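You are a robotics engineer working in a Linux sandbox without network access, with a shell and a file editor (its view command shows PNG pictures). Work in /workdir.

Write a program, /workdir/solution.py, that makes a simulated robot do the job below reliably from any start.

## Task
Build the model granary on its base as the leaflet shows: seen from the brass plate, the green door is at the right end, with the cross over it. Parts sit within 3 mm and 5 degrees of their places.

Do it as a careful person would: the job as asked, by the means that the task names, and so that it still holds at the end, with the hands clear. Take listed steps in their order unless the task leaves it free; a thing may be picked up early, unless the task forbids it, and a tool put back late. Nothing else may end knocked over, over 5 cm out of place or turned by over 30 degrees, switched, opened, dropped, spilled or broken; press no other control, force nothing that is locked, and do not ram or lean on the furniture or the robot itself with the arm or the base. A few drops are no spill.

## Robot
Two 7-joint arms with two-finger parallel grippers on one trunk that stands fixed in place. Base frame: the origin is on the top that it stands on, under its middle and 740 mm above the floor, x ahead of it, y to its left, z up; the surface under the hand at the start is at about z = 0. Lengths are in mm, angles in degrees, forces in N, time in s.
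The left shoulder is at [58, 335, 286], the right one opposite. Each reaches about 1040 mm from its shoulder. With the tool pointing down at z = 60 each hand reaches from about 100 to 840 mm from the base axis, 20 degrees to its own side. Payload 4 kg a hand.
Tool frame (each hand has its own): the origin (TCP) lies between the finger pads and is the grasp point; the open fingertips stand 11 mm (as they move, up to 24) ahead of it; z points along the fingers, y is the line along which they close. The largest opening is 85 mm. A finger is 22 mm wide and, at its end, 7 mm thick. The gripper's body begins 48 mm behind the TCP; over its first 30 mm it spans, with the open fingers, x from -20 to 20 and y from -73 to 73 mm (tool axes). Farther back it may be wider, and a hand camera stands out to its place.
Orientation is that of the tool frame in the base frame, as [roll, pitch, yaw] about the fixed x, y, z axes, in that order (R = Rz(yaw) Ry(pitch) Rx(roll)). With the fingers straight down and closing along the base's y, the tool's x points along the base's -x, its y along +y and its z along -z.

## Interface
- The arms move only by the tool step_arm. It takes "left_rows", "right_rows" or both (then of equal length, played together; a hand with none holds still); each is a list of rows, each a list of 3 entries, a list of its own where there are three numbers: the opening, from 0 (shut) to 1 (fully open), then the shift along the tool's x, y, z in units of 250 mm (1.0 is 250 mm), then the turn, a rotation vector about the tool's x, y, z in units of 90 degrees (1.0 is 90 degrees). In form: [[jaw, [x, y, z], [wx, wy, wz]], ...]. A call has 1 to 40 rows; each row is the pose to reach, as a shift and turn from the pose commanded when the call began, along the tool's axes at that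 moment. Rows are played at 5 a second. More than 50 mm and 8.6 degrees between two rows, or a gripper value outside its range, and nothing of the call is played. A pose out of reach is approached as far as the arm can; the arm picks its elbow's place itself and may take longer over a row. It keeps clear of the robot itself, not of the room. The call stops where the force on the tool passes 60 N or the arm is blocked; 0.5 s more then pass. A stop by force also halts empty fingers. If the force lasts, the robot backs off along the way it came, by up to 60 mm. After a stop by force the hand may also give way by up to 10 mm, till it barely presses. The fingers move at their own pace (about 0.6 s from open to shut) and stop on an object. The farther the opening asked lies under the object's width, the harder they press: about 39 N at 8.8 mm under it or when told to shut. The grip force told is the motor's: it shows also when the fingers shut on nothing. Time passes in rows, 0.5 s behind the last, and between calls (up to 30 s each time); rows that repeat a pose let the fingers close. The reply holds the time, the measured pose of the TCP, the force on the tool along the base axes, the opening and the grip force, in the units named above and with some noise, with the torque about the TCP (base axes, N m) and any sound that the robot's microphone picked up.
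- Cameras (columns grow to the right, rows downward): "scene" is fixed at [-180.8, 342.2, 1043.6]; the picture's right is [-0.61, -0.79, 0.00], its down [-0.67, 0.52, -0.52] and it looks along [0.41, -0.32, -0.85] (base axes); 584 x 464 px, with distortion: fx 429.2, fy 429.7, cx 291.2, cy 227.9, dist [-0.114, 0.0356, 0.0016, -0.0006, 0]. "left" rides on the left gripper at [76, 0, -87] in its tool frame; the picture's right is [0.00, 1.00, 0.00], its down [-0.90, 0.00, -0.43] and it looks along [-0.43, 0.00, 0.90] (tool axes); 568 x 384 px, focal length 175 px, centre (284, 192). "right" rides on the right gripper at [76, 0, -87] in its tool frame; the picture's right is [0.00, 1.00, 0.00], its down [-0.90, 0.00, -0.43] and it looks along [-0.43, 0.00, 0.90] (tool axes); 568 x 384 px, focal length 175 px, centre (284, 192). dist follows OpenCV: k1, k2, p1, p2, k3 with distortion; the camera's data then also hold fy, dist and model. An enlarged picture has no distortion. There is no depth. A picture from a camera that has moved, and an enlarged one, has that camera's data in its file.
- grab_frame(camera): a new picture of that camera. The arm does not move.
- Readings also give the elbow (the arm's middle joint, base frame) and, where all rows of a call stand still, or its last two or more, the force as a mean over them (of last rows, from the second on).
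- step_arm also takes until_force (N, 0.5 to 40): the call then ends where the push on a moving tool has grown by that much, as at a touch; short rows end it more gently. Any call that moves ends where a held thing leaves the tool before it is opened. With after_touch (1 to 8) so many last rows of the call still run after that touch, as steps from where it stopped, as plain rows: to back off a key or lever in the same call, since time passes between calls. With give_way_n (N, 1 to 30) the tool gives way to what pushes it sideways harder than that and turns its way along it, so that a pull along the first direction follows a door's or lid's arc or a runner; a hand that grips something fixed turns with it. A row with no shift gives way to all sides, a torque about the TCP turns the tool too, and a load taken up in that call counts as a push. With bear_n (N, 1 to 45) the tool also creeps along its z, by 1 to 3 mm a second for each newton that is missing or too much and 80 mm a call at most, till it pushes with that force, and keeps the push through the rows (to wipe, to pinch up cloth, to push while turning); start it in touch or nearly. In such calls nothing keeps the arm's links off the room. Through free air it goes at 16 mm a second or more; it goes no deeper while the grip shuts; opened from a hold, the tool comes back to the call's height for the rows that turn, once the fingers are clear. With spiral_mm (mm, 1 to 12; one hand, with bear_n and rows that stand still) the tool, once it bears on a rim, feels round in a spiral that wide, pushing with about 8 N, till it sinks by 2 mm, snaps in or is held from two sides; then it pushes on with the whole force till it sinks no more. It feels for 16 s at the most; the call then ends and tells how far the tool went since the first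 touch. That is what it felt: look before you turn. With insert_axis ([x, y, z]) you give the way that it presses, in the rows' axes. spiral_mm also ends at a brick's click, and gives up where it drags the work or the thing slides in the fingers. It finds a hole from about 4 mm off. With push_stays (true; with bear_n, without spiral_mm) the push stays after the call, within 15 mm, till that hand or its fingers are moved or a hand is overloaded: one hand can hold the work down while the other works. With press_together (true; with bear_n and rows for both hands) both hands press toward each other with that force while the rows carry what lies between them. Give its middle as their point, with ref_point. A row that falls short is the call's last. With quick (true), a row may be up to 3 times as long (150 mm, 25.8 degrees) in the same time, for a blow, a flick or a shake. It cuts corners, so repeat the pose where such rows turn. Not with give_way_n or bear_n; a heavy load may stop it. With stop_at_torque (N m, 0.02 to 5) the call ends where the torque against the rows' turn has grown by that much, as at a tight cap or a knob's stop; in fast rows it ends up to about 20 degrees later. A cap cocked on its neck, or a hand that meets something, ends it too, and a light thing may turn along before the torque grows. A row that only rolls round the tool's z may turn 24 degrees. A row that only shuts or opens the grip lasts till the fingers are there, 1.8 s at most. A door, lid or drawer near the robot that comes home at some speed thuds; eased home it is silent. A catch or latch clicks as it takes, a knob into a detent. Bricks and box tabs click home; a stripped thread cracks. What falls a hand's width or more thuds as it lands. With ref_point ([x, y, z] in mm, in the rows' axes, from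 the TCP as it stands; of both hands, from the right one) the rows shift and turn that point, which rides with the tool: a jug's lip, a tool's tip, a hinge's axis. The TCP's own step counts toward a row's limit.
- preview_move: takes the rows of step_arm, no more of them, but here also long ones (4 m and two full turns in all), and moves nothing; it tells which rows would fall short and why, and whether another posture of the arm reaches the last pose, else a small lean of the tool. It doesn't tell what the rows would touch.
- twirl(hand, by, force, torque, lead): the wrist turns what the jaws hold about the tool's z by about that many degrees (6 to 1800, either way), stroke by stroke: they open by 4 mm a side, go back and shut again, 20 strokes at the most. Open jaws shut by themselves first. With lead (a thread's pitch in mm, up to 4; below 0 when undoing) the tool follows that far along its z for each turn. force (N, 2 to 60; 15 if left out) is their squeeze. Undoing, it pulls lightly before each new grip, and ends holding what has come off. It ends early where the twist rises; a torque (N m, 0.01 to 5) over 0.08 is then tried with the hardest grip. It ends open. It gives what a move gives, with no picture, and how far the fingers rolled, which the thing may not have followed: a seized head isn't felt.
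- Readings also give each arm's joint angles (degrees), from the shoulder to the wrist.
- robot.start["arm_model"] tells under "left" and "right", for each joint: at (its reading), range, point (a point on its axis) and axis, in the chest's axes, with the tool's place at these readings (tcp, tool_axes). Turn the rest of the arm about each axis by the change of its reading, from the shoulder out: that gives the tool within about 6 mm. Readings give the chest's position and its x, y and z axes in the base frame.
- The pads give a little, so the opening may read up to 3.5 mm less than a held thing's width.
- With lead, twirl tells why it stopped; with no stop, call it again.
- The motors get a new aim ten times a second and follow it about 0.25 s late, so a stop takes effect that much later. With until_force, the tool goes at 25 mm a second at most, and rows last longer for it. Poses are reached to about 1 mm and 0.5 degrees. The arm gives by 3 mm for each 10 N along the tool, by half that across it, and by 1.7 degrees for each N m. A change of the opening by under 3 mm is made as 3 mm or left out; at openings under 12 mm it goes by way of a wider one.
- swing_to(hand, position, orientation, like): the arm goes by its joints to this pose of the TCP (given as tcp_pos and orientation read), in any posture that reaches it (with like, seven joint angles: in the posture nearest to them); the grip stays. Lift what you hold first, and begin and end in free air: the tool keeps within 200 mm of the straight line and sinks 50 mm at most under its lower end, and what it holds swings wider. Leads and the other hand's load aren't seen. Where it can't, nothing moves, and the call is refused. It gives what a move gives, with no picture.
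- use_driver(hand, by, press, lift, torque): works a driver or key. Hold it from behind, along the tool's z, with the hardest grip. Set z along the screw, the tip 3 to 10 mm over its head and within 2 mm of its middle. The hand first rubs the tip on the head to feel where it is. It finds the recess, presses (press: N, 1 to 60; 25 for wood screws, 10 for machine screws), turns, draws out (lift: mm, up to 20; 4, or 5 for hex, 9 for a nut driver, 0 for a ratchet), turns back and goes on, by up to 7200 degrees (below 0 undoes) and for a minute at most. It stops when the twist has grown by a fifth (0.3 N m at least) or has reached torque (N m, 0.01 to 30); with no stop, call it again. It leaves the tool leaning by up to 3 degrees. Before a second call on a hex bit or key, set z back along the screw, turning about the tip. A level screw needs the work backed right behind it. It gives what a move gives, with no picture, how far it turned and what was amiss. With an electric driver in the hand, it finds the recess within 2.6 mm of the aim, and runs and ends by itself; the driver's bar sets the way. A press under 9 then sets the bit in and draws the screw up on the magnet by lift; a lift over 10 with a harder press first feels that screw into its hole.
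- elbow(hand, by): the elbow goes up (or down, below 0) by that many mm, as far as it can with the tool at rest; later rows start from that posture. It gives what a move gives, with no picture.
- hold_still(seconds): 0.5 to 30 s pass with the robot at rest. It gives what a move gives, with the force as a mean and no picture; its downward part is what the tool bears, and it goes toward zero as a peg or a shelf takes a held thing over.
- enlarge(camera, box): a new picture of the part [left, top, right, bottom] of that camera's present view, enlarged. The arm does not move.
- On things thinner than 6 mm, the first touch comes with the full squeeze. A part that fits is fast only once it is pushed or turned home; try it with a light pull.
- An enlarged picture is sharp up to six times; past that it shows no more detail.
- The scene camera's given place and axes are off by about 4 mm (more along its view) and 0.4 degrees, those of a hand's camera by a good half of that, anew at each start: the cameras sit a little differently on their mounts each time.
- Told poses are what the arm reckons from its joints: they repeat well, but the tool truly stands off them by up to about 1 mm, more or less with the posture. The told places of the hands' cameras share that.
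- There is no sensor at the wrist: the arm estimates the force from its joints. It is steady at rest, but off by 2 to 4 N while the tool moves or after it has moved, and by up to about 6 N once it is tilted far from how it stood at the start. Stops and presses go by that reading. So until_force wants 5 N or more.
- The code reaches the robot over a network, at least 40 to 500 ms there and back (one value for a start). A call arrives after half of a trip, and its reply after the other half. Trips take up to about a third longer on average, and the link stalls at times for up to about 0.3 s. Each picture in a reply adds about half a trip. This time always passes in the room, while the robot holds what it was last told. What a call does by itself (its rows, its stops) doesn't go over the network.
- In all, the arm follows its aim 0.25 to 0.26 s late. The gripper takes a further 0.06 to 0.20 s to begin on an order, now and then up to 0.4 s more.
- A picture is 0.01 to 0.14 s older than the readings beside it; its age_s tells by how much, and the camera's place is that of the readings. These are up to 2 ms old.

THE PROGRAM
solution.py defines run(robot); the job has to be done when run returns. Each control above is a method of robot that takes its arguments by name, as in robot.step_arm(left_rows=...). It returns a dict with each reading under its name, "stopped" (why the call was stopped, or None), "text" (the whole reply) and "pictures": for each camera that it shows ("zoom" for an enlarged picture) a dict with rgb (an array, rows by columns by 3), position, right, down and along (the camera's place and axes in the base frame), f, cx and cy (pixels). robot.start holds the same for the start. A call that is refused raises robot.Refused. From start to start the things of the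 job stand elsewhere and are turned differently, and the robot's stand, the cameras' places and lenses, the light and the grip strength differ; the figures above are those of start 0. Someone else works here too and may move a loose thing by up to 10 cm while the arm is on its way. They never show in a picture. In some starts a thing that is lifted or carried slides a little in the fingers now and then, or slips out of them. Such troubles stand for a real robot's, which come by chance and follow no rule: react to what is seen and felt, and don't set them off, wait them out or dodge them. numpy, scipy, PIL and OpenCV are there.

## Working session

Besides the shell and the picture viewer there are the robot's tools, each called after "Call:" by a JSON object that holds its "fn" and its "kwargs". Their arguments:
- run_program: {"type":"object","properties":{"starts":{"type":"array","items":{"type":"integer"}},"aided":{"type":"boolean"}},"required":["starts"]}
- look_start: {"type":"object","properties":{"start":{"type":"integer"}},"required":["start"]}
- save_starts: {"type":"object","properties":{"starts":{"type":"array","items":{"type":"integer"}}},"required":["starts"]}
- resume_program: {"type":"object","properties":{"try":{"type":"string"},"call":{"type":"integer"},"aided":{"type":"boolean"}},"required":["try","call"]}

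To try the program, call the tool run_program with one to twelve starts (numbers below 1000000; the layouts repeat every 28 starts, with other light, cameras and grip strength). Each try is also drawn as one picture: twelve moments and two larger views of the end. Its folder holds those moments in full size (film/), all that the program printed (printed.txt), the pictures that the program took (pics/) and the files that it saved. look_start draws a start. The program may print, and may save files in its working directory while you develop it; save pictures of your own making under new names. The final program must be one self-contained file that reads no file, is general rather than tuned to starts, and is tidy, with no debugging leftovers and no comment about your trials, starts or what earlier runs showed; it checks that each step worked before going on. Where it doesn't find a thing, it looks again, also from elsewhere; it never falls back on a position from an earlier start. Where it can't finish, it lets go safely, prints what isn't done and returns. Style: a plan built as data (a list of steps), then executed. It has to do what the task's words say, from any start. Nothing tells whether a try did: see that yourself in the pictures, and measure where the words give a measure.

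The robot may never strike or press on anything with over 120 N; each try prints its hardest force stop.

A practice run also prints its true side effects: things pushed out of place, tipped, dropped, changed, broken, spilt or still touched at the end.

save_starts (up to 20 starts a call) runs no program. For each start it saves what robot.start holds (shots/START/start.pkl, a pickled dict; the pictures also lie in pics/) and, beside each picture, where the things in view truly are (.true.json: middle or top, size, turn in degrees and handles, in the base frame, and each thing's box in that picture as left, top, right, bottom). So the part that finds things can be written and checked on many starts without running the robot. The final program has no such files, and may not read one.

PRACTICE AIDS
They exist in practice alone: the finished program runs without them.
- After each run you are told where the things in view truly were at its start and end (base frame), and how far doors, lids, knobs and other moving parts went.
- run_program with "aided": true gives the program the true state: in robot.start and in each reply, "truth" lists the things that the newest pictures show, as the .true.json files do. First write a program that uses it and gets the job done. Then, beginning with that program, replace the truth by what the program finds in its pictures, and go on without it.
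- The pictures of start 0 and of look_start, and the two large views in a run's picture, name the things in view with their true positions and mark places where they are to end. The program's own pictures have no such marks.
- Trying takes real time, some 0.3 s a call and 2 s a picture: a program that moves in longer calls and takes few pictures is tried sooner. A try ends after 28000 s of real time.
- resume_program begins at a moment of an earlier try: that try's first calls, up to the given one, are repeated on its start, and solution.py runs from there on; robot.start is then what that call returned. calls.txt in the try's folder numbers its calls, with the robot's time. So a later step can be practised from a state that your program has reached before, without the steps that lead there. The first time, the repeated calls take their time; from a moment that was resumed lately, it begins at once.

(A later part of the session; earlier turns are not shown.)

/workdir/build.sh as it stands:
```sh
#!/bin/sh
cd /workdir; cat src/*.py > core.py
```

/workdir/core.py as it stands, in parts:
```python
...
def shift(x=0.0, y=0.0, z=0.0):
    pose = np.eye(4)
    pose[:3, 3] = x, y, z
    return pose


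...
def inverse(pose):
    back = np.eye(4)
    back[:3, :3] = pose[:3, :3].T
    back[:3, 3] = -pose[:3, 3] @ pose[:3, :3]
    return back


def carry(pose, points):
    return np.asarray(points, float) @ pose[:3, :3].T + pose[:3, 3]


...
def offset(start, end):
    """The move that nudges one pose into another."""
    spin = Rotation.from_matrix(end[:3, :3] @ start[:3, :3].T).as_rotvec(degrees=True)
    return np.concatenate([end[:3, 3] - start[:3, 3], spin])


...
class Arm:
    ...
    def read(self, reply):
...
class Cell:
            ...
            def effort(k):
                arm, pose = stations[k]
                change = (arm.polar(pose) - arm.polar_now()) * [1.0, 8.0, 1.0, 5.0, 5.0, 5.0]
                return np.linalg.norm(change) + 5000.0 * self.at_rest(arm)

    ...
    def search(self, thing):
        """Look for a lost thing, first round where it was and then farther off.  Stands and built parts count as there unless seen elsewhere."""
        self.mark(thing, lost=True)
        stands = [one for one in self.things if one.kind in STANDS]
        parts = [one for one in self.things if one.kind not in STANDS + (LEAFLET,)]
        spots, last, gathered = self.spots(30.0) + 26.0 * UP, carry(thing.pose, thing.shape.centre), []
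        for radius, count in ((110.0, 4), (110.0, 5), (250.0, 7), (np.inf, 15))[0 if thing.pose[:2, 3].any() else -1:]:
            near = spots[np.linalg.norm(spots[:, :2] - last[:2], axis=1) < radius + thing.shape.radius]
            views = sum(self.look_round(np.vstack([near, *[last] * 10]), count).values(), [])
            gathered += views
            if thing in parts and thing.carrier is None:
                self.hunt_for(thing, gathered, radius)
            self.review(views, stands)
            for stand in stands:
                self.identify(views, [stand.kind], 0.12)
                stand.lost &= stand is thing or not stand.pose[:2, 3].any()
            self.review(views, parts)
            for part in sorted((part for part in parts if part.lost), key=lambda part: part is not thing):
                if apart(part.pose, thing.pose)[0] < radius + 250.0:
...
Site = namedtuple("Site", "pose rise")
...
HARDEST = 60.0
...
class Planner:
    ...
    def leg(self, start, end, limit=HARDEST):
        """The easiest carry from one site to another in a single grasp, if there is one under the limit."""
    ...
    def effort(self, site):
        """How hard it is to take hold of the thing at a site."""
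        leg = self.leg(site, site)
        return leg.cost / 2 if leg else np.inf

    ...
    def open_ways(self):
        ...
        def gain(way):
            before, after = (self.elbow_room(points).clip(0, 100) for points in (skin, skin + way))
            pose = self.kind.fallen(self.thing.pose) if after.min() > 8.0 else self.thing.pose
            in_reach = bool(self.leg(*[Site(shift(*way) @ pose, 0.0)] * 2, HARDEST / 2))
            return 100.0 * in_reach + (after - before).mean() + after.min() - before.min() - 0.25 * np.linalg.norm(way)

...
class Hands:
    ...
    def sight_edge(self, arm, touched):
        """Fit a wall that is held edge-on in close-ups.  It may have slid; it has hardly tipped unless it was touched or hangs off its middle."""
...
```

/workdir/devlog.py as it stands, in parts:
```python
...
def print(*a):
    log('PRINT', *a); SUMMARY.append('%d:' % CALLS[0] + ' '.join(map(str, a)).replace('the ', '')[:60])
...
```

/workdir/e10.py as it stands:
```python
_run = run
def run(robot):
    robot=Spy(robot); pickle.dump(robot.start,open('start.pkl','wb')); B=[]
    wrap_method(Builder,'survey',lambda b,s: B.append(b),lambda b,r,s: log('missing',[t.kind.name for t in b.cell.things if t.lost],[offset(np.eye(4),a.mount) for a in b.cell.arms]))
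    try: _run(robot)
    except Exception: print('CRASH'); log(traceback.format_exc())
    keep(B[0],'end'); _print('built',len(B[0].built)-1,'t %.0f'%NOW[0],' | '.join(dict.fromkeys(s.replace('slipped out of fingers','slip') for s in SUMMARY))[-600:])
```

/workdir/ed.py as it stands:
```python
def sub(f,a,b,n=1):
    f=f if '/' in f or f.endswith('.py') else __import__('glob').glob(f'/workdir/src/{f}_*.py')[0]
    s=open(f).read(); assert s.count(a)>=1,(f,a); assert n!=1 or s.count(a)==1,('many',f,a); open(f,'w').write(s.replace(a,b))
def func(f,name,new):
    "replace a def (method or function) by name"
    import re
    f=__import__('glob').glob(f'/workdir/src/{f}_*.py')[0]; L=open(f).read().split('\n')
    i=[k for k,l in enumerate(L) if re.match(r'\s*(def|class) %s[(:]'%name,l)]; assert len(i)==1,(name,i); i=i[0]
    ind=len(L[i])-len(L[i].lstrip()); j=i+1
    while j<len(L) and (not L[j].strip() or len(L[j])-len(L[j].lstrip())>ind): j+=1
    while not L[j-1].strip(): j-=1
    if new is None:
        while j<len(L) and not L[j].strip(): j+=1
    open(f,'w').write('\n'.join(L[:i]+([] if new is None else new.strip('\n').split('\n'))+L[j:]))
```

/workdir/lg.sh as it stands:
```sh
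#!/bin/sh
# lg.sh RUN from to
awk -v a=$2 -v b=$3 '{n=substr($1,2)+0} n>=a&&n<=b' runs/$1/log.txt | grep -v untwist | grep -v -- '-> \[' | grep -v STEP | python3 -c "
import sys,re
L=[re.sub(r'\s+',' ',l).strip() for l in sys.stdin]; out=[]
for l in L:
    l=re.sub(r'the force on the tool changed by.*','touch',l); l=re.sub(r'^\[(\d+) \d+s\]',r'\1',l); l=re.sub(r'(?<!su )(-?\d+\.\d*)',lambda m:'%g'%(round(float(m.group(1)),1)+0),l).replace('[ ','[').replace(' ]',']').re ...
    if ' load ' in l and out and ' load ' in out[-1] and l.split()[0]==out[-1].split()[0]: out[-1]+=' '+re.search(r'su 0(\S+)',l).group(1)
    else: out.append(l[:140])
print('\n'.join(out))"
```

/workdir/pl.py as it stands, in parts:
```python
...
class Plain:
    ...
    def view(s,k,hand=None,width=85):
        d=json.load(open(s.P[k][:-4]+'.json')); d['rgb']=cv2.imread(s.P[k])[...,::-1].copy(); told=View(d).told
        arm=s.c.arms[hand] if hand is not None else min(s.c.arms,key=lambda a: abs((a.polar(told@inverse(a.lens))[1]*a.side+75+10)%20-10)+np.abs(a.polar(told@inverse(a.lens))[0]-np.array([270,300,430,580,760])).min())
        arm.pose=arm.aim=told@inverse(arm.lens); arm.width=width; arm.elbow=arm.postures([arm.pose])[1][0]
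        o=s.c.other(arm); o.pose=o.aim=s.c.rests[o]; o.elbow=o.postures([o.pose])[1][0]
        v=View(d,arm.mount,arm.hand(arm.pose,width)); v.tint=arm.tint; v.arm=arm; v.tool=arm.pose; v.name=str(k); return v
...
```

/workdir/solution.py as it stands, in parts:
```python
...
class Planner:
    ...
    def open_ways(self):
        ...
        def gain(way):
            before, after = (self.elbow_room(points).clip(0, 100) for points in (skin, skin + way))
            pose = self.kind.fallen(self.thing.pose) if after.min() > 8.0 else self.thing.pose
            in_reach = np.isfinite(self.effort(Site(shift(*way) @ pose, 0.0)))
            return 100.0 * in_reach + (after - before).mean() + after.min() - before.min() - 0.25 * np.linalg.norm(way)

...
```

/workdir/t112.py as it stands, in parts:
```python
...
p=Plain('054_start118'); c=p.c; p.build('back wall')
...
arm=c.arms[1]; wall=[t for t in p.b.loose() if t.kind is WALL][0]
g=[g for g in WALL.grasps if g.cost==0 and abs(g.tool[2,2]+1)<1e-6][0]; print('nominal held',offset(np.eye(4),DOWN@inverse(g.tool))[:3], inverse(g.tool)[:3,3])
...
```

```bash
cd /workdir && export OMP_NUM_THREADS=1 && cat > /tmp/e.py <<'E'
from ed import *
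sub('h','''            gathered += views
''','''            gathered = (gathered + views)[-20:]
''')
E
PYTHONPATH=. python3 /tmp/e.py && sh build.sh; cat sim.py | head -30; sleep 420; cat /tmp/a.txt
```

```text
"offline: the whole plan with a kinematic robot and no vision. sim.py LAYOUT.. ; layouts come from lay/N.pkl"
from rs import *
import rs, dev
def layout(n):
    S=pickle.load(open(f'/workdir/lay/{n}.pkl','rb')); r=fake.Fake(0); r.state=dict(S['start'])
    b=restore(r,S['start'],S['state']); r.cell=c=b.cell
    for a in c.arms:
        a.lens[:3,:3]=Rotation.from_matrix(a.lens[:3,:3]).as_matrix(); a.aim=a.pose=c.rests[a]; a.joints=np.zeros(7); a.shunned=[]
        r.state[a.name+'_tcp_pos']=a.pose[:3,3]; r.state[a.name+'_orientation']=Rotation.from_matrix(a.pose[:3,:3]).as_euler('xyz',degrees=True); r.state[a.name+'_joint angles']=[0]*7
    return b
OUT=[]
Hands.measure=lambda *a,**k: None
Hands.measure_load=lambda *a,**k: None
Hands.tell_tenon=lambda *a: None
_centre=Builder.centre
Builder.centre=lambda s,st: _centre(s,st._replace(within=-1))
rs.keep=lambda *a: None
rs.print=lambda *a: OUT.append('['+' '.join(map(str,a)).replace('the ','')+']')
def pre(s,part,h): h.arm.block=h.grasp.width; OUT.append('%s:%s%.0f/%.0f'%(part.kind.name[:3],h.arm.name[0],h.cost,tilt_of(h.tool))+'x'*(h.exit is not UP)) if h.cost>3 or part.kind.cargo or '-v' in sys.argv else None
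wrap_method(Hands,'shut_on',pre)
wrap_method(Hands,'release',lambda s,arm,*a: setattr(arm,'block',0))
wrap_method(Hands,'slide',lambda s,rack,leg: OUT.append('SLIDE'+str(offset(rack.pose,leg.put.site.pose)[[0,1,5]].round())))
wrap_method(Hands,'set_down',lambda s,part,h: OUT.append('DOWN '+part.kind.name[:3]+str(h.site.pose[:2,3].round())+('' if h.site.pose[2,2]>.9 else 'lying')))
wrap_method(Hands,'hand_over',lambda s,part,g,t: OUT.append('PASS '+part.kind.name[:3]+str(g.tool[:3,3].round())+'%.0f>%.0f'%(g.grasp.width,t.grasp.width)))
wrap_method(Builder,'clear_way',lambda s,part: OUT.append('CLEAR '+part.kind.name[:3]))
_explore=explore
def explore(*a):
    t=time.time()
    for v in _explore(*a): OUT.append('rrt%d/%.0fs'%(len(v),time.time()-t)); yield v
    OUT.append('rrtX/%.0fs'%(time.time()-t))
197s pick cross left 0.0
198s   down [194.  28.   0.] [0. 0. 1.]
395s pick roof left 0.0
396s   down [318. -73.   0.] [0. 0. 1.]
```

```bash
cd /workdir && export OMP_NUM_THREADS=1 && cat > /tmp/e.py <<'E'
from ed import *
sub('i','''            in_reach = bool(self.leg(*[Site(shift(*way) @ pose, 0.0)] * 2, HARDEST / 2))
''','''            in_reach = np.isfinite(self.effort(Site(shift(*way) @ pose, 0.0)))
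''')
E
PYTHONPATH=. python3 /tmp/e.py && sh build.sh; python3 -m pyflakes core.py 2>/dev/null; cat > t121.py <<'E'
exec(open('t112.py').read().split('for k0 in')[0])
for k0 in (864,943,962):
    views=[p.view(k,1,5) for k in range(k0,k0+3)]; it=iter(views)
    arm.load=wall; arm.grasp=g; arm.held=inverse(g.tool); arm.photograph=lambda *a,**k: next(it)
    f,_=p.b.hands.sight_edge(arm,False); h=inverse(arm.pose)@f.pose; print(k0,round(f.support,3),'top mid',carry(h,[0,0,66.]),'tilt',offset(arm.held,h)[3:]); arm.load=None
E
python3 t121.py; sed 's/^CHANCE = .*/CHANCE = dict(pillar=0, capstone=0, floor=.15, wall=.15, roof=.15, cross=.3, pinnacle=.4, **{"door gable": .15, "plain gable": .15})/' inj.py > inj2.py; cat core.py devlog.py e10.py inj2.py > solution.py; python3 -c "import solution"; tar czf bak/055.tgz src; sleep 240; cat /tmp/a.txt
```

```text
nominal held [  0.     0.   -65.65] [ 0.    0.   65.65]
864 0.919 top mid [ 0.35  0.03 -0.08] tilt [ 0.   -0.   -0.07]
943 0.95 top mid [-8.   -0.09  5.04] tilt [-0. -0.  0.]
962 0.914 top mid [-7.96 -0.01  5.46] tilt [ 0. -0.  0.]
197s pick cross left 0.0
198s   down [194.  28.   0.] [0. 0. 1.]
395s pick roof left 0.0
396s   down [318. -73.   0.] [0. 0. 1.]
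583s pick wall left 0.0
583s   down [ -9. 138.   0.] [0. 0. 1.]
```

Call:
{"fn": "run_program", "kwargs": {"starts": [47,50,51,52,54,66,68,72,73,114,118,119], "aided": true}}

```text
start 47: the program ran to its end; ended at 1477 s after 1039 calls; force stops 0; side effects: none; picture: runs/056_start47/film.png
truly, at the start (base frame, mm): granary base middle [350.0, -137.0, 11.0], turned -176.0 degrees; granary pillar middle [243.0, 285.0, 39.0], turned 179.0 degrees; pillar capstone middle [384.0, 252.0, 6.0], turned -101.0 degrees; granary pillar middle [354.0, 57.0, 39.0], turned 66.0 degrees; pillar capstone middle [329.0, 400.0, 6.0], turned -118.0 degrees; granary pillar middle [115.0, 171.0, 39.0], turned -90.0 degrees; pillar capstone middle [390.0, 172.0, 6.0], turned -19.0 degrees; granary pillar middle [443.0, 313.0, 39.0], turned -11.0 degrees; granary pillar middle [392.0, 0.0, 39.0], turned -89.0 degrees; pillar capstone middle [472.0, 383.0, 6.0], turned -147.0 degrees; granary pillar middle [141.0, 217.0, 39.0], turned -26.0 degrees; pillar capstone middle [560.0, 344.0, 6.0], turned -83.0 degrees; granary floor middle [135.0, -522.0, 19.0], turned -93.0 degrees; door gable middle [413.0, -416.0, 59.0], turned 86.0 degrees; plain gable middle [409.0, -472.0, 59.0], turned -94.0 degrees; roof cross middle [538.0, -134.0, 30.0], turned 164.0 degrees
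truly, at the end (base frame, mm): granary base middle [350.0, -137.0, 11.0], turned -176.0 degrees; granary pillar middle [270.0, -114.0, 50.0], turned -176.0 degrees; pillar capstone middle [430.0, -161.0, 73.0], turned 7.0 degrees; granary pillar middle [430.0, -161.0, 50.0], turned 4.0 degrees; pillar capstone middle [270.0, -114.0, 73.0], turned -26.0 degrees; granary pillar middle [348.0, -108.0, 50.0], turned 95.0 degrees; pillar capstone middle [426.0, -104.0, 73.0], turned 118.0 degrees; granary pillar middle [274.0, -172.0, 50.0], turned 4.0 degrees; granary pillar middle [426.0, -103.0, 50.0], turned -176.0 degrees; pillar capstone middle [275.0, -172.0, 73.0], turned -9.0 degrees; granary pillar middle [351.0, -167.0, 50.0], turned 4.0 degrees; pillar capstone middle [351.0, -167.0, 73.0], turned -124.0 degrees; granary floor middle [350.0, -138.0, 97.0], turned 4.0 degrees; door gable middle [246.0, -146.0, 133.0], turned -176.0 degrees; plain gable middle [454.0, -130.0, 133.0], turned 4.0 degrees; roof cross middle [246.0, -146.0, 227.0], turned -175.0 degrees
built 20 t 1477 554:floor: floor slip | 592:floor: floor slip | 628:floor: floor slip | 708:door gable: door gable does not go in | 944:pinnacle: pinnacle slip | 1036:The granary is built.

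start 50: the program ran to its end; ended at 1494 s after 1135 calls; force stops 0; side effects: none; picture: runs/056_start50/film.png
truly, at the start (base frame, mm): granary base middle [469.0, -212.0, 11.0], turned -24.0 degrees; granary pillar middle [317.0, -54.0, 39.0], turned -75.0 degrees; pillar capstone middle [76.0, -218.0, 6.0], turned 158.0 degrees; granary pillar middle [130.0, 175.0, 39.0], turned -156.0 degrees; pillar capstone middle [182.0, -293.0, 6.0], turned -82.0 degrees; granary pillar middle [158.0, 114.0, 39.0], turned 136.0 degrees; pillar capstone middle [-14.0, 106.0, 6.0], turned 28.0 degrees; granary pillar middle [115.0, 47.0, 39.0], turned 71.0 degrees; pillar capstone middle [137.0, -155.0, 6.0], turned -98.0 degrees; granary pillar middle [521.0, -91.0, 39.0], turned 126.0 degrees; pillar capstone middle [251.0, 10.0, 6.0], turned 40.0 degrees; granary pillar middle [312.0, -313.0, 39.0], turned -24.0 degrees; pillar capstone middle [100.0, -21.0, 6.0], turned -168.0 degrees; granary floor middle [642.0, -449.0, 19.0], turned 23.0 degrees; door gable middle [737.0, -247.0, 59.0], turned 149.0 degrees; plain gable middle [785.0, -276.0, 59.0], turned -31.0 degrees
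truly, at the end (base frame, mm): granary base middle [469.0, -212.0, 11.0], turned -24.0 degrees; granary pillar middle [457.0, -238.0, 50.0], turned -114.0 degrees; pillar capstone middle [385.0, -207.0, 73.0], turned -76.0 degrees; granary pillar middle [528.0, -270.0, 50.0], turned 66.0 degrees; pillar capstone middle [456.0, -237.0, 73.0], turned -153.0 degrees; granary pillar middle [409.0, -153.0, 50.0], turned 156.0 degrees; pillar capstone middle [409.0, -153.0, 73.0], turned 123.0 degrees; granary pillar middle [386.0, -206.0, 50.0], turned 67.0 degrees; pillar capstone middle [527.0, -270.0, 73.0], turned -163.0 degrees; granary floor middle [468.0, -211.0, 97.0], turned 156.0 degrees; door gable middle [563.0, -254.0, 133.0], turned -23.0 degrees; plain gable middle [373.0, -170.0, 133.0], turned 156.0 degrees; roof cross middle [562.0, -254.0, 227.0], turned 156.0 degrees; roof pinnacle middle [372.0, -169.0, 224.0], turned -24.0 degrees; slatted wall middle [452.0, -246.0, 124.0], turned 156.0 degrees; slatted wall middle [482.0, -177.0, 124.0], turned 156.0 degrees
built 20 t 1494 557:door gable: door gable slip | 727:back wall: wall slip | 944:pinnacle: pinnacle slip | 1132:The granary is built.

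start 51: the program ran to its end; ended at 1745 s after 1321 calls; force stops 0; side effects: none; picture: runs/056_start51/film.png
truly, at the start (base frame, mm): granary base middle [346.0, -220.0, 11.0], turned -82.0 degrees; granary pillar middle [160.0, 87.0, 10.0], turned 5.0 degrees; pillar capstone middle [372.0, 39.0, 6.0], turned 69.0 degrees; granary pillar middle [153.0, 195.0, 39.0], turned 113.0 degrees; pillar capstone middle [229.0, 229.0, 6.0], turned 64.0 degrees; granary pillar middle [458.0, -239.0, 39.0], turned -5.0 degrees; pillar capstone middle [195.0, 329.0, 6.0], turned -46.0 degrees; granary pillar middle [369.0, 139.0, 39.0], turned -5.0 degrees; pillar capstone middle [403.0, 337.0, 6.0], turned -67.0 degrees; granary pillar middle [181.0, -278.0, 39.0], turned -47.0 degrees; pillar capstone middle [324.0, 233.0, 6.0], turned -86.0 degrees; granary pillar middle [567.0, 255.0, 39.0], turned -52.0 degrees; granary floor middle [122.0, -518.0, 19.0], turned -159.0 degrees; door gable middle [456.0, -513.0, 59.0], turned 83.0 degrees; plain gable middle [449.0, -568.0, 59.0], turned -97.0 degrees; roof cross middle [505.0, -100.0, 30.0], turned 34.0 degrees
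truly, at the end (base frame, mm): granary base middle [346.0, -220.0, 11.0], turned -82.0 degrees; granary pillar middle [318.0, -224.0, 50.0], turned 7.0 degrees; pillar capstone middle [308.0, -147.0, 73.0], turned 151.0 degrees; granary pillar middle [329.0, -301.0, 50.0], turned 98.0 degrees; granary pillar middle [308.0, -146.0, 50.0], turned -174.0 degrees; granary pillar middle [376.0, -217.0, 50.0], turned -83.0 degrees; pillar capstone middle [328.0, -301.0, 73.0], turned 61.0 degrees; granary pillar middle [365.0, -138.0, 50.0], turned -83.0 degrees; pillar capstone middle [318.0, -223.0, 73.0], turned 83.0 degrees; granary pillar middle [386.0, -294.0, 50.0], turned -173.0 degrees; granary floor middle [347.0, -221.0, 97.0], turned -82.0 degrees; door gable middle [362.0, -324.0, 133.0], turned -83.0 degrees; plain gable middle [334.0, -117.0, 133.0], turned 98.0 degrees; roof cross middle [362.0, -325.0, 227.0], turned -82.0 degrees; roof pinnacle middle [334.0, -119.0, 224.0], turned 98.0 degrees; slatted wall middle [310.0, -226.0, 124.0], turned 98.0 degrees
built 20 t 1745 190:pillar 3: pillar slip | 301:pillar 4: pillar slip | 477:capstone 1: capstone slip | 843:plain gable: plain gable slip | 887:plain gable: plain gable has turned in fingers | 1049:roof: roof slip | 1195:pinnacle: pinnacle slip | 1316:The granary is built.

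start 52: the program ran to its end; ended at 2014 s after 1442 calls; force stops 0; side effects: none; picture: runs/056_start52/film.png
truly, at the start (base frame, mm): granary base middle [579.0, 47.0, 11.0], turned -4.0 degrees; granary pillar middle [216.0, -56.0, 39.0], turned 104.0 degrees; pillar capstone middle [237.0, -221.0, 6.0], turned 138.0 degrees; granary pillar middle [89.0, -4.0, 39.0], turned -124.0 degrees; pillar capstone middle [243.0, 314.0, 6.0], turned -23.0 degrees; granary pillar middle [492.0, -127.0, 39.0], turned 28.0 degrees; pillar capstone middle [103.0, -165.0, 6.0], turned -155.0 degrees; granary pillar middle [549.0, -75.0, 39.0], turned -163.0 degrees; pillar capstone middle [388.0, -145.0, 6.0], turned 69.0 degrees; granary pillar middle [370.0, -208.0, 39.0], turned 45.0 degrees; pillar capstone middle [197.0, 11.0, 6.0], turned -131.0 degrees; granary pillar middle [510.0, 166.0, 39.0], turned -113.0 degrees; pillar capstone middle [355.0, 94.0, 6.0], turned -179.0 degrees; granary floor middle [775.0, -201.0, 19.0], turned 78.0 degrees; door gable middle [836.0, 84.0, 59.0], turned 177.0 degrees; plain gable middle [892.0, 80.0, 59.0], turned -3.0 degrees
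truly, at the end (base frame, mm): granary base middle [579.0, 47.0, 11.0], turned -4.0 degrees; granary pillar middle [655.0, 13.0, 50.0], turned 86.0 degrees; pillar capstone middle [656.0, 13.0, 73.0], turned -1.0 degrees; granary pillar middle [659.0, 70.0, 50.0], turned -5.0 degrees; pillar capstone middle [582.0, 76.0, 73.0], turned -42.0 degrees; granary pillar middle [577.0, 19.0, 50.0], turned -4.0 degrees; granary pillar middle [500.0, 24.0, 50.0], turned -4.0 degrees; pillar capstone middle [505.0, 81.0, 73.0], turned -40.0 degrees; granary pillar middle [582.0, 76.0, 50.0], turned 176.0 degrees; pillar capstone middle [578.0, 18.0, 73.0], turned -106.0 degrees; granary pillar middle [504.0, 82.0, 50.0], turned -94.0 degrees; pillar capstone middle [500.0, 24.0, 73.0], turned 42.0 degrees; granary floor middle [579.0, 48.0, 97.0], turned -4.0 degrees; door gable middle [683.0, 40.0, 133.0], turned -4.0 degrees; plain gable middle [476.0, 55.0, 133.0], turned 176.0 degrees; roof cross middle [685.0, 40.0, 227.0], turned 176.0 degrees
built 20 t 2014 383:capstone 2: capstone slip | 694:door gable: door gable slip | 820:door gable: door gable has turned in fingers | 1011:back wall: wall does not go in | 1027:back wall: wall does not go in | 1044:back wall: wall is not where it was | 1128:back wall: wall is not where it was | 1150:back wall: wall has turned in fingers | 1192:back wall: wall does not go in | 1207:back wall: wall does not go in | 1439:The granary is built.

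start 54: the program ran to its end; ended at 1988 s after 1169 calls; force stops 0; side effects: none; picture: runs/056_start54/film.png
truly, at the start (base frame, mm): granary base middle [331.0, -215.0, 11.0], turned -81.0 degrees; granary pillar middle [171.0, -169.0, 39.0], turned -3.0 degrees; pillar capstone middle [144.0, 31.0, 6.0], turned 4.0 degrees; granary pillar middle [369.0, 89.0, 39.0], turned -159.0 degrees; pillar capstone middle [350.0, 148.0, 6.0], turned 109.0 degrees; granary pillar middle [497.0, -190.0, 39.0], turned -169.0 degrees; pillar capstone middle [516.0, 260.0, 6.0], turned -39.0 degrees; granary pillar middle [569.0, -247.0, 39.0], turned -77.0 degrees; pillar capstone middle [423.0, 355.0, 6.0], turned -81.0 degrees; granary pillar middle [194.0, 328.0, 39.0], turned 86.0 degrees; pillar capstone middle [152.0, 141.0, 6.0], turned 28.0 degrees; granary pillar middle [93.0, 66.0, 39.0], turned -77.0 degrees; pillar capstone middle [297.0, 228.0, 6.0], turned -71.0 degrees; granary floor middle [133.0, -527.0, 19.0], turned 129.0 degrees; door gable middle [436.0, -448.0, 59.0], turned 92.0 degrees; plain gable middle [438.0, -504.0, 59.0], turned -88.0 degrees
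truly, at the end (base frame, mm): granary base middle [331.0, -215.0, 11.0], turned -81.0 degrees; granary pillar middle [290.0, -142.0, 51.0], turned -81.0 degrees; pillar capstone middle [76.0, -149.0, 6.0], turned -19.0 degrees; granary pillar middle [360.0, -210.0, 51.0], turned 99.0 degrees; pillar capstone middle [176.0, 0.0, 6.0], turned 169.0 degrees; granary pillar middle [348.0, -134.0, 51.0], turned 99.0 degrees; pillar capstone middle [175.0, -150.0, 6.0], turned 96.0 degrees; granary pillar middle [303.0, -220.0, 51.0], turned -81.0 degrees; pillar capstone middle [449.0, -146.0, 6.0], turned 76.0 degrees; granary pillar middle [0.0, -175.0, 39.0], turned 0.0 degrees; pillar capstone middle [151.0, -73.0, 6.0], turned 105.0 degrees; granary pillar middle [315.0, -297.0, 51.0], turned -171.0 degrees; pillar capstone middle [525.0, -174.0, 6.0], turned -101.0 degrees; granary floor middle [226.0, -498.0, 19.0], turned -30.0 degrees; door gable middle [301.0, -423.0, 52.0], turned 60.0 degrees; plain gable middle [526.0, -297.0, 8.0], turned -87.0 degrees
built 5 t 1988 ar 6: plain gable cannot be moved from where it seems to | 1153:pillar 6: plain gable cannot be moved from where it seems to | 1154:pillar 6: plain gable cannot be moved from where it seems to | 1155:pillar 6: plain gable cannot be moved from where it seems to | 1156:pillar 6: plain gable cannot be moved from where it seems to | 1157:pillar 6: plain gable cannot be moved from where it seems to | 1158:pillar 6: plain gable cannot be moved from where it seems to | 1159:pillar 6: plain gable cannot be moved from where it seems to | 1159:Stopped: no way is left for pillar 6.  Not done: pillar 6, c

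start 66: the program ran to its end; ended at 1680 s after 1245 calls; force stops 0; side effects: none; picture: runs/056_start66/film.png
truly, at the start (base frame, mm): granary base middle [366.0, -205.0, 11.0], turned -80.0 degrees; granary pillar middle [448.0, 71.0, 39.0], turned -83.0 degrees; pillar capstone middle [164.0, 229.0, 6.0], turned -114.0 degrees; granary pillar middle [342.0, -65.0, 29.0], turned 100.0 degrees; pillar capstone middle [153.0, -12.0, 6.0], turned 105.0 degrees; granary pillar middle [376.0, 75.0, 39.0], turned -152.0 degrees; pillar capstone middle [187.0, -120.0, 6.0], turned -150.0 degrees; granary pillar middle [525.0, -166.0, 39.0], turned -52.0 degrees; pillar capstone middle [382.0, 203.0, 6.0], turned -179.0 degrees; granary pillar middle [229.0, -262.0, 39.0], turned 116.0 degrees; pillar capstone middle [275.0, 264.0, 6.0], turned -149.0 degrees; granary pillar middle [247.0, 141.0, 39.0], turned -137.0 degrees; pillar capstone middle [501.0, -6.0, 6.0], turned 169.0 degrees; granary floor middle [380.0, -511.0, 19.0], turned -80.0 degrees; door gable middle [520.0, -464.0, 59.0], turned 97.0 degrees; plain gable middle [527.0, -520.0, 59.0], turned -83.0 degrees
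truly, at the end (base frame, mm): granary base middle [366.0, -205.0, 11.0], turned -80.0 degrees; granary pillar middle [352.0, -287.0, 50.0], turned 101.0 degrees; granary pillar middle [324.0, -134.0, 50.0], turned 10.0 degrees; granary pillar middle [395.0, -200.0, 50.0], turned 100.0 degrees; granary pillar middle [381.0, -123.0, 50.0], turned -170.0 degrees; pillar capstone middle [395.0, -200.0, 73.0], turned -123.0 degrees; granary pillar middle [338.0, -210.0, 50.0], turned 101.0 degrees; pillar capstone middle [409.0, -276.0, 73.0], turned 87.0 degrees; granary pillar middle [409.0, -276.0, 50.0], turned 100.0 degrees; pillar capstone middle [381.0, -124.0, 73.0], turned -75.0 degrees; granary floor middle [368.0, -205.0, 97.0], turned 100.0 degrees; door gable middle [387.0, -306.0, 133.0], turned -80.0 degrees; plain gable middle [349.0, -102.0, 133.0], turned 100.0 degrees; roof cross middle [387.0, -307.0, 227.0], turned -80.0 degrees; roof pinnacle middle [350.0, -102.0, 224.0], turned 100.0 degrees; slatted wall middle [331.0, -211.0, 124.0], turned -80.0 degrees
built 20 t 1680 247:pillar 5: pillar does not sit in fingers as it should | 249:pillar 5: pillar slip | 375:capstone 1: capstone slip | 667:floor: floor slip | 701:floor: floor slip | 787:door gable: door gable slip | 866:plain gable: plain gable slip | 934:front wall: wall slip | 1139:pinnacle: pinnacle slip | 1241:The granary is built.

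start 68: the program ran to its end; ended at 1321 s after 1099 calls; force stops 0; side effects: none; picture: runs/056_start68/film.png
truly, at the start (base frame, mm): granary base middle [323.0, 216.0, 11.0], turned -95.0 degrees; granary pillar middle [215.0, 682.0, 39.0], turned 17.0 degrees; pillar capstone middle [449.0, 643.0, 6.0], turned 12.0 degrees; granary pillar middle [160.0, 220.0, 39.0], turned -46.0 degrees; pillar capstone middle [177.0, 618.0, 6.0], turned 30.0 degrees; granary pillar middle [192.0, 520.0, 39.0], turned -130.0 degrees; pillar capstone middle [355.0, 607.0, 6.0], turned 18.0 degrees; granary pillar middle [452.0, 538.0, 39.0], turned 5.0 degrees; pillar capstone middle [359.0, 692.0, 6.0], turned -86.0 degrees; granary pillar middle [235.0, 356.0, 39.0], turned 167.0 degrees; pillar capstone middle [452.0, 329.0, 6.0], turned 52.0 degrees; granary pillar middle [292.0, 579.0, 39.0], turned -30.0 degrees; pillar capstone middle [484.0, 765.0, 6.0], turned -7.0 degrees; granary floor middle [201.0, 19.0, 19.0], turned 177.0 degrees; door gable middle [376.0, -90.0, 59.0], turned 79.0 degrees; plain gable middle [365.0, -145.0, 59.0], turned -101.0 degrees
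truly, at the end (base frame, mm): granary base middle [323.0, 216.0, 11.0], turned -95.0 degrees; granary pillar middle [346.0, 135.0, 50.0], turned -95.0 degrees; pillar capstone middle [353.0, 212.0, 73.0], turned -38.0 degrees; granary pillar middle [359.0, 291.0, 50.0], turned -5.0 degrees; pillar capstone middle [295.0, 218.0, 73.0], turned -50.0 degrees; granary pillar middle [295.0, 218.0, 50.0], turned 175.0 degrees; pillar capstone middle [358.0, 291.0, 73.0], turned 59.0 degrees; granary pillar middle [353.0, 213.0, 50.0], turned -4.0 degrees; pillar capstone middle [288.0, 140.0, 73.0], turned -169.0 degrees; granary pillar middle [301.0, 296.0, 50.0], turned 175.0 degrees; pillar capstone middle [302.0, 295.0, 73.0], turned 46.0 degrees; granary pillar middle [289.0, 141.0, 50.0], turned -95.0 degrees; pillar capstone middle [346.0, 135.0, 73.0], turned 93.0 degrees; granary floor middle [323.0, 217.0, 97.0], turned 85.0 degrees; door gable middle [315.0, 112.0, 133.0], turned -95.0 degrees; plain gable middle [332.0, 320.0, 133.0], turned 85.0 degrees
built 20 t 1321 662:front wall: wall slip | 795:roof: roof slip | 823:roof: roof is not where it was | 862:roof: roof slip | 950:cross: cross is not where it was | 1030:pinnacle: pinnacle slip | 1095:The granary is built.

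start 72: the program ran to its end; ended at 1323 s after 1087 calls; force stops 0; side effects: none; picture: runs/056_start72/film.png
truly, at the start (base frame, mm): granary base middle [355.0, -201.0, 11.0], turned -82.0 degrees; granary pillar middle [147.0, 91.0, 39.0], turned -72.0 degrees; pillar capstone middle [371.0, 309.0, 6.0], turned -65.0 degrees; granary pillar middle [369.0, 61.0, 39.0], turned 63.0 degrees; pillar capstone middle [128.0, 212.0, 6.0], turned -171.0 degrees; granary pillar middle [189.0, 130.0, 39.0], turned 99.0 degrees; pillar capstone middle [268.0, 337.0, 6.0], turned -75.0 degrees; granary pillar middle [475.0, 190.0, 39.0], turned 152.0 degrees; pillar capstone middle [203.0, 197.0, 6.0], turned -6.0 degrees; granary pillar middle [143.0, -152.0, 39.0], turned 179.0 degrees; pillar capstone middle [109.0, -26.0, 6.0], turned 154.0 degrees; granary pillar middle [400.0, 143.0, 39.0], turned 14.0 degrees; pillar capstone middle [591.0, 259.0, 6.0], turned -114.0 degrees; granary floor middle [257.0, -486.0, 19.0], turned 31.0 degrees; door gable middle [469.0, -474.0, 59.0], turned 98.0 degrees; plain gable middle [477.0, -530.0, 59.0], turned -82.0 degrees
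truly, at the end (base frame, mm): granary base middle [355.0, -201.0, 11.0], turned -82.0 degrees; granary pillar middle [326.0, -206.0, 50.0], turned 8.0 degrees; pillar capstone middle [338.0, -282.0, 73.0], turned -144.0 degrees; granary pillar middle [373.0, -120.0, 50.0], turned -82.0 degrees; granary pillar middle [338.0, -282.0, 50.0], turned 98.0 degrees; pillar capstone middle [395.0, -273.0, 73.0], turned -86.0 degrees; granary pillar middle [396.0, -274.0, 50.0], turned 8.0 degrees; pillar capstone middle [373.0, -120.0, 73.0], turned 18.0 degrees; granary pillar middle [385.0, -197.0, 50.0], turned -82.0 degrees; pillar capstone middle [384.0, -197.0, 73.0], turned 1.0 degrees; granary floor middle [356.0, -202.0, 97.0], turned 98.0 degrees; door gable middle [370.0, -305.0, 133.0], turned -81.0 degrees; roof cross middle [371.0, -305.0, 227.0], turned -81.0 degrees; roof pinnacle middle [340.0, -99.0, 224.0], turned 99.0 degrees; slatted wall middle [318.0, -208.0, 124.0], turned -82.0 degrees; slatted wall middle [393.0, -196.0, 124.0], turned 98.0 degrees
built 20 t 1323 207:pillar 4: pillar slip | 305:pillar 6: pillar slip | 370:capstone 1: capstone is not where it was | 601:capstone 6: capstone slip | 958:pinnacle: pinnacle slip | 1082:The granary is built.

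start 73: the program ran to its end; ended at 1625 s after 1121 calls; force stops 0; side effects: none; picture: runs/056_start73/film.png
truly, at the start (base frame, mm): granary base middle [361.0, -216.0, 11.0], turned -84.0 degrees; granary pillar middle [491.0, -96.0, 39.0], turned 124.0 degrees; pillar capstone middle [529.0, 282.0, 6.0], turned 16.0 degrees; granary pillar middle [98.0, -48.0, 39.0], turned -21.0 degrees; pillar capstone middle [107.0, 245.0, 6.0], turned -139.0 degrees; granary pillar middle [503.0, -173.0, 39.0], turned 2.0 degrees; pillar capstone middle [364.0, 104.0, 6.0], turned -120.0 degrees; granary pillar middle [421.0, -28.0, 39.0], turned -150.0 degrees; pillar capstone middle [340.0, 173.0, 6.0], turned -157.0 degrees; granary pillar middle [154.0, 101.0, 39.0], turned -145.0 degrees; pillar capstone middle [234.0, 173.0, 6.0], turned -175.0 degrees; granary pillar middle [215.0, -212.0, 39.0], turned -160.0 degrees; pillar capstone middle [220.0, 260.0, 6.0], turned 125.0 degrees; granary floor middle [213.0, -518.0, 19.0], turned -74.0 degrees; door gable middle [483.0, -472.0, 59.0], turned 99.0 degrees; plain gable middle [491.0, -528.0, 59.0], turned -81.0 degrees
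truly, at the end (base frame, mm): granary base middle [361.0, -215.0, 11.0], turned -84.0 degrees; granary pillar middle [391.0, -212.0, 50.0], turned 6.0 degrees; pillar capstone middle [399.0, -289.0, 73.0], turned -20.0 degrees; granary pillar middle [399.0, -290.0, 50.0], turned -83.0 degrees; granary pillar middle [332.0, -218.0, 50.0], turned -174.0 degrees; pillar capstone middle [325.0, -141.0, 73.0], turned -129.0 degrees; granary pillar middle [382.0, -134.0, 50.0], turned 96.0 degrees; pillar capstone middle [382.0, -135.0, 73.0], turned -76.0 degrees; granary pillar middle [341.0, -296.0, 50.0], turned 97.0 degrees; granary pillar middle [325.0, -141.0, 50.0], turned -174.0 degrees; granary floor middle [362.0, -214.0, 97.0], turned 96.0 degrees; door gable middle [374.0, -317.0, 133.0], turned -84.0 degrees; plain gable middle [351.0, -111.0, 133.0], turned 96.0 degrees; roof cross middle [374.0, -318.0, 227.0], turned 96.0 degrees; roof pinnacle middle [351.0, -112.0, 224.0], turned -83.0 degrees; slatted wall middle [325.0, -219.0, 124.0], turned 96.0 degrees
built 20 t 1624 222:pillar 5: pillar slip | 273:pillar 5: pillar does not sit in fingers as it should | 292:pillar 5: pillar is not where it was | 492:capstone 1: capstone slip | 1116:The granary is built.

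start 114: the program ran to its end; ended at 2513 s after 1519 calls; force stops 0; side effects: none; picture: runs/056_start114/film.png
truly, at the start (base frame, mm): granary base middle [334.0, 200.0, 11.0], turned -102.0 degrees; granary pillar middle [211.0, 158.0, 39.0], turned -51.0 degrees; pillar capstone middle [360.0, 637.0, 6.0], turned 67.0 degrees; granary pillar middle [216.0, 759.0, 39.0], turned 72.0 degrees; pillar capstone middle [385.0, 741.0, 6.0], turned -137.0 degrees; granary pillar middle [241.0, 282.0, 39.0], turned -55.0 degrees; pillar capstone middle [512.0, 630.0, 6.0], turned -16.0 degrees; granary pillar middle [473.0, 236.0, 39.0], turned -69.0 degrees; pillar capstone middle [430.0, 577.0, 6.0], turned -103.0 degrees; granary pillar middle [542.0, 269.0, 39.0], turned -166.0 degrees; pillar capstone middle [496.0, 766.0, 6.0], turned 91.0 degrees; granary pillar middle [528.0, 192.0, 39.0], turned -140.0 degrees; pillar capstone middle [215.0, 515.0, 6.0], turned 14.0 degrees; granary floor middle [153.0, -139.0, 19.0], turned -127.0 degrees; door gable middle [377.0, -87.0, 59.0], turned 71.0 degrees; plain gable middle [359.0, -140.0, 59.0], turned -109.0 degrees
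truly, at the end (base frame, mm): granary base middle [335.0, 200.0, 11.0], turned -102.0 degrees; pillar capstone middle [381.0, 270.0, 73.0], turned 24.0 degrees; granary pillar middle [347.0, 118.0, 50.0], turned -102.0 degrees; pillar capstone middle [291.0, 129.0, 73.0], turned -100.0 degrees; granary pillar middle [323.0, 282.0, 50.0], turned -13.0 degrees; pillar capstone middle [307.0, 205.0, 73.0], turned -44.0 degrees; granary pillar middle [380.0, 270.0, 50.0], turned 78.0 degrees; pillar capstone middle [365.0, 194.0, 73.0], turned -23.0 degrees; granary pillar middle [291.0, 130.0, 50.0], turned 78.0 degrees; pillar capstone middle [347.0, 118.0, 73.0], turned 147.0 degrees; granary pillar middle [364.0, 194.0, 50.0], turned -13.0 degrees; pillar capstone middle [323.0, 283.0, 73.0], turned -44.0 degrees; granary floor middle [335.0, 200.0, 97.0], turned 78.0 degrees; door gable middle [314.0, 99.0, 133.0], turned -102.0 degrees; plain gable middle [358.0, 302.0, 133.0], turned 78.0 degrees; roof cross middle [314.0, 98.0, 227.0], turned -102.0 degrees
built 20 t 2513 316:capstone 2: capstone is not where it was | 861:pinnacle: pinnacle slip | 1515:The granary is built.

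start 118: the program ran to its end; ended at 1151 s after 963 calls; force stops 0; side effects: none; picture: runs/056_start118/film.png
truly, at the start (base frame, mm): granary base middle [283.0, 110.0, 11.0], turned 111.0 degrees; granary pillar middle [478.0, 170.0, 39.0], turned -163.0 degrees; pillar capstone middle [203.0, 371.0, 6.0], turned 61.0 degrees; granary pillar middle [266.0, 402.0, 39.0], turned 86.0 degrees; pillar capstone middle [384.0, 692.0, 6.0], turned 139.0 degrees; granary pillar middle [526.0, 541.0, 39.0], turned 145.0 degrees; pillar capstone middle [446.0, 341.0, 6.0], turned 117.0 degrees; granary pillar middle [392.0, 502.0, 39.0], turned -155.0 degrees; pillar capstone middle [255.0, 474.0, 6.0], turned 61.0 degrees; granary pillar middle [243.0, 603.0, 39.0], turned 141.0 degrees; pillar capstone middle [473.0, 471.0, 6.0], turned -169.0 degrees; granary pillar middle [439.0, 42.0, 39.0], turned -5.0 degrees; pillar capstone middle [641.0, 542.0, 6.0], turned -144.0 degrees; granary floor middle [195.0, -193.0, 19.0], turned -108.0 degrees; door gable middle [368.0, -179.0, 59.0], turned 76.0 degrees; plain gable middle [354.0, -233.0, 59.0], turned -104.0 degrees
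truly, at the end (base frame, mm): granary base middle [283.0, 110.0, 11.0], turned 111.0 degrees; granary pillar middle [283.0, 27.0, 50.0], turned 111.0 degrees; pillar capstone middle [283.0, 27.0, 73.0], turned 22.0 degrees; granary pillar middle [309.0, 120.0, 50.0], turned 21.0 degrees; pillar capstone middle [228.0, 172.0, 73.0], turned -102.0 degrees; granary pillar middle [228.0, 172.0, 50.0], turned 21.0 degrees; pillar capstone middle [338.0, 47.0, 73.0], turned -116.0 degrees; granary pillar middle [256.0, 100.0, 50.0], turned 111.0 degrees; pillar capstone middle [309.0, 121.0, 73.0], turned -8.0 degrees; granary pillar middle [282.0, 193.0, 50.0], turned 21.0 degrees; pillar capstone middle [255.0, 100.0, 73.0], turned -73.0 degrees; granary pillar middle [338.0, 47.0, 50.0], turned -69.0 degrees; pillar capstone middle [282.0, 193.0, 73.0], turned -33.0 degrees; granary floor middle [282.0, 111.0, 97.0], turned 111.0 degrees; door gable middle [245.0, 208.0, 133.0], turned 111.0 degrees; plain gable middle [320.0, 14.0, 133.0], turned -69.0 degrees
built 20 t 1151 514:floor: floor is not where it was | 828:cross: cross slip | 958:The granary is built.

start 119: the program ran to its end; ended at 1144 s after 850 calls; force stops 0; side effects: none; picture: runs/056_start119/film.png
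truly, at the start (base frame, mm): granary base middle [154.0, 173.0, 11.0], turned 169.0 degrees; granary pillar middle [286.0, 315.0, 39.0], turned 4.0 degrees; pillar capstone middle [228.0, 668.0, 6.0], turned 34.0 degrees; granary pillar middle [362.0, 536.0, 39.0], turned 170.0 degrees; pillar capstone middle [503.0, 673.0, 6.0], turned 78.0 degrees; granary pillar middle [346.0, 259.0, 39.0], turned -50.0 degrees; pillar capstone middle [368.0, 423.0, 6.0], turned 105.0 degrees; granary pillar middle [85.0, 511.0, 39.0], turned -160.0 degrees; pillar capstone middle [402.0, 783.0, 6.0], turned 43.0 degrees; granary pillar middle [383.0, 320.0, 39.0], turned -156.0 degrees; pillar capstone middle [145.0, 418.0, 6.0], turned 134.0 degrees; granary pillar middle [373.0, 481.0, 39.0], turned 127.0 degrees; pillar capstone middle [350.0, 691.0, 6.0], turned -78.0 degrees; granary floor middle [276.0, -56.0, 19.0], turned -88.0 degrees; door gable middle [410.0, -75.0, 59.0], turned 78.0 degrees; plain gable middle [399.0, -130.0, 59.0], turned -102.0 degrees
truly, at the end (base frame, mm): granary base middle [154.0, 173.0, 11.0], turned 169.0 degrees; granary pillar middle [224.0, 128.0, 51.0], turned -101.0 degrees; pillar capstone middle [228.0, 668.0, 6.0], turned 34.0 degrees; granary pillar middle [174.0, 291.0, 39.0], turned -180.0 degrees; pillar capstone middle [503.0, 673.0, 6.0], turned 78.0 degrees; granary pillar middle [235.0, 185.0, 51.0], turned -11.0 degrees; pillar capstone middle [368.0, 423.0, 6.0], turned 105.0 degrees; granary pillar middle [148.0, 144.0, 51.0], turned -12.0 degrees; pillar capstone middle [402.0, 783.0, 6.0], turned 43.0 degrees; granary pillar middle [159.0, 201.0, 51.0], turned 170.0 degrees; pillar capstone middle [145.0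, 418.0, 6.0], turned 134.0 degrees; granary pillar middle [425.0, 467.0, 10.0], turned 135.0 degrees; pillar capstone middle [350.0, 691.0, 6.0], turned -78.0 degrees; granary floor middle [276.0, -56.0, 19.0], turned -88.0 degrees; door gable middle [410.0, -75.0, 59.0], turned 78.0 degrees; plain gable middle [399.0, -130.0, 59.0], turned -102.0 degrees
built 4 t 1144 231:pillar 5: pillar does not sit in fingers as it should | 233:pillar 5: pillar slip | 845:Stopped: no way is left for pillar 5.  Not done: pillar 5, p
```

```bash
cd /workdir && cp bak/final_054.py solution.py && cat /tmp/a.txt | tail -22 | tr '\n' ';'; echo; ./lg.sh 056_start119 215 345 | grep -v "fit#\|home_in\|descend\|jaw" | head -50
```

```text
583s   down [ -9. 138.   0.] [0. 0. 1.];772s pick wall left 0.3;772s   down [  35. -185.    0.] [0. 0. 1.];1343s pick plain gable left 0.0;1343s   down [-224.   66.   10.] [0. 0. 1.];1439s push pinnacle right 6.8817838934932585 [-171.  -44.   10.];1451s pick pinnacle left 0.6;1452s   down [-157. -123.   10.] [-0.99  0.   -0.12];1452s pick plain gable left 0.0;1452s seat plain gable;1453s pick wall left 0.6;1453s seat front wall;1454s pick wall left 0.0;1454s seat back wall;1455s pick roof left 0.3;1455s seat roof;1455s pick cross left 0.0;1456s seat cross;1470s pick pinnacle left 0.7;1483s   down [-222.   85.   10.] [-0.7  -0.7  -0.12];1483s pick pinnacle left 0.1;1484s seat pinnacle;
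217 placed pillar 4 off [-0.1 0.7 0 0 0 0.3] in base [0.2 28.4 12]
217 pick pillar [372.5 482.2 0] left cost 0.6 tilt 30 width 20.9 rise 0 exit [0 0 1]
231 PRINT pillar 5: the pillar does not sit in the fingers as it should
231 set_down pillar [323.7 366.6 0] up [0 0 1] cost 0.5 tilt 30
233 step_arm STOP stopped in row 1 (left hand): the held thing left the tool; the commanded pose is now the measured one []
233 SLIP pillar at [373.1 480 29.6] width 11.1
233 PRINT pillar 5: the pillar slipped out of the fingers
235 search pillar [373.1 480 29.6]
250 found pillar [390.9 462.9 12.2] up [0.5 -0.9 -0.1] lost []
250 clear_way pillar ['roof', 'pillar']
250 pick roof [487.2 502.2 0] left cost 0 tilt 0 width 13.8 rise 0 exit [0 0 1]
264 set_down roof [623.7 641.6 0] up [0 0 1] cost 0 tilt 0
274 pick pillar [390.9 462.9 12.2] left cost 2.5 tilt 6 width 19.6 rise 0 exit [0 0 1]
290 set_down pillar [450.7 439.6 12.2] up [-0.7 0.7 -0.1] cost 0 tilt 6
308 pick pillar [360.7 537.2 0] left cost 0.5 tilt 30 width 20.9 rise 0 exit [0 0 1]
324 set_down pillar [223.7 341.6 0] up [0 0 1] cost 0.5 tilt 30
331 pick pillar [223.7 341.6 0] left cost 0.5 tilt 30 width 20.9 rise 0 exit [0 0 1]
344 set_down pillar [173.7 291.6 0] up [0 0 1] cost 0.5 tilt 30
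```

```bash
cd /workdir && grep -n "PRINT\|FORCED\|clear_way\| found \|SLIP" runs/056_start54/log.txt | sed 's/^[0-9]*://; s/  */ /g' | cut -c1-150 | head -60
```

```text
[129 223s] SLIP pillar at [ 348.53 -182.79 58.47] width 11.2
[129 223s] PRINT pillar 2: the pillar slipped out of the fingers
[150 262s] found pillar [ 347.72 -182.82 22.29] up [0. 0. 1.] lost []
[347 564s] SLIP capstone at [143.77 30.61 31.34] width 31.6
[347 564s] PRINT capstone 1: the capstone slipped out of the fingers
[366 597s] found capstone [139.54 31.61 0. ] up [ 0. -0. 1.] lost []
[380 624s] PRINT capstone 1: the capstone is not where it was
[401 667s] found capstone [118.19 87.35 0. ] up [ 0. -0. 1.] lost []
[747 1208s] FORCED DROP
[748 1211s] SLIP plain gable at [ 435.23 -356.66 208.14] width 6.7
[748 1211s] PRINT plain gable: the plain gable slipped out of the fingers
[765 1234s] found plain gable [ 436.3 -323.83 47.18] up [-0.36 0.93 0.01] lost []
[765 1234s] clear_way plain gable ['door gable']
[792 1283s] clear_way plain gable ['floor']
[819 1328s] clear_way plain gable ['capstone']
[844 1377s] clear_way plain gable ['capstone']
[872 1424s] clear_way plain gable ['capstone']
[893 1461s] clear_way plain gable ['capstone']
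[915 1501s] clear_way plain gable ['capstone']
[940 1541s] clear_way plain gable ['capstone']
[966 1592s] clear_way plain gable ['pillar']
[1019 1677s] PRINT pillar 6: the pillar is not clear for the fingers
[1047 1726s] found pillar [ 371.37 -287.63 12.95] up [0.07 0.01 1. ] lost []
[1102 1841s] PRINT pillar 6: the plain gable is not where it was
[1124 1886s] found plain gable [ 417.65 -320.65 30.88] up [ 0.09 0.99 -0.1 ] lost []
[1145 1934s] PRINT pillar 6: the plain gable has turned in the fingers
[1150 1940s] PRINT pillar 6: the plain gable has turned in the fingers
[1150 1940s] PRINT pillar 6: the plain gable cannot be moved from where it seems to be
[1151 1940s] PRINT pillar 6: the plain gable cannot be moved from where it seems to be
[1152 1940s] PRINT pillar 6: the plain gable cannot be moved from where it seems to be
[1153 1940s] PRINT pillar 6: the plain gable cannot be moved from where it seems to be
[1154 1940s] PRINT pillar 6: the plain gable cannot be moved from where it seems to be
[1155 1940s] PRINT pillar 6: the plain gable cannot be moved from where it seems to be
[1156 1940s] PRINT pillar 6: the plain gable cannot be moved from where it seems to be
[1157 1940s] PRINT pillar 6: the plain gable cannot be moved from where it seems to be
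[1158 1940s] PRINT pillar 6: the plain gable cannot be moved from where it seems to be
[1159 1940s] PRINT pillar 6: the plain gable cannot be moved from where it seems to be
[1159 1940s] PRINT Stopped: no way is left for pillar 6. Not done: pillar 6, capstone 1, capstone 2, capstone 3, capstone 4, capstone 5, capstone 6, f
```

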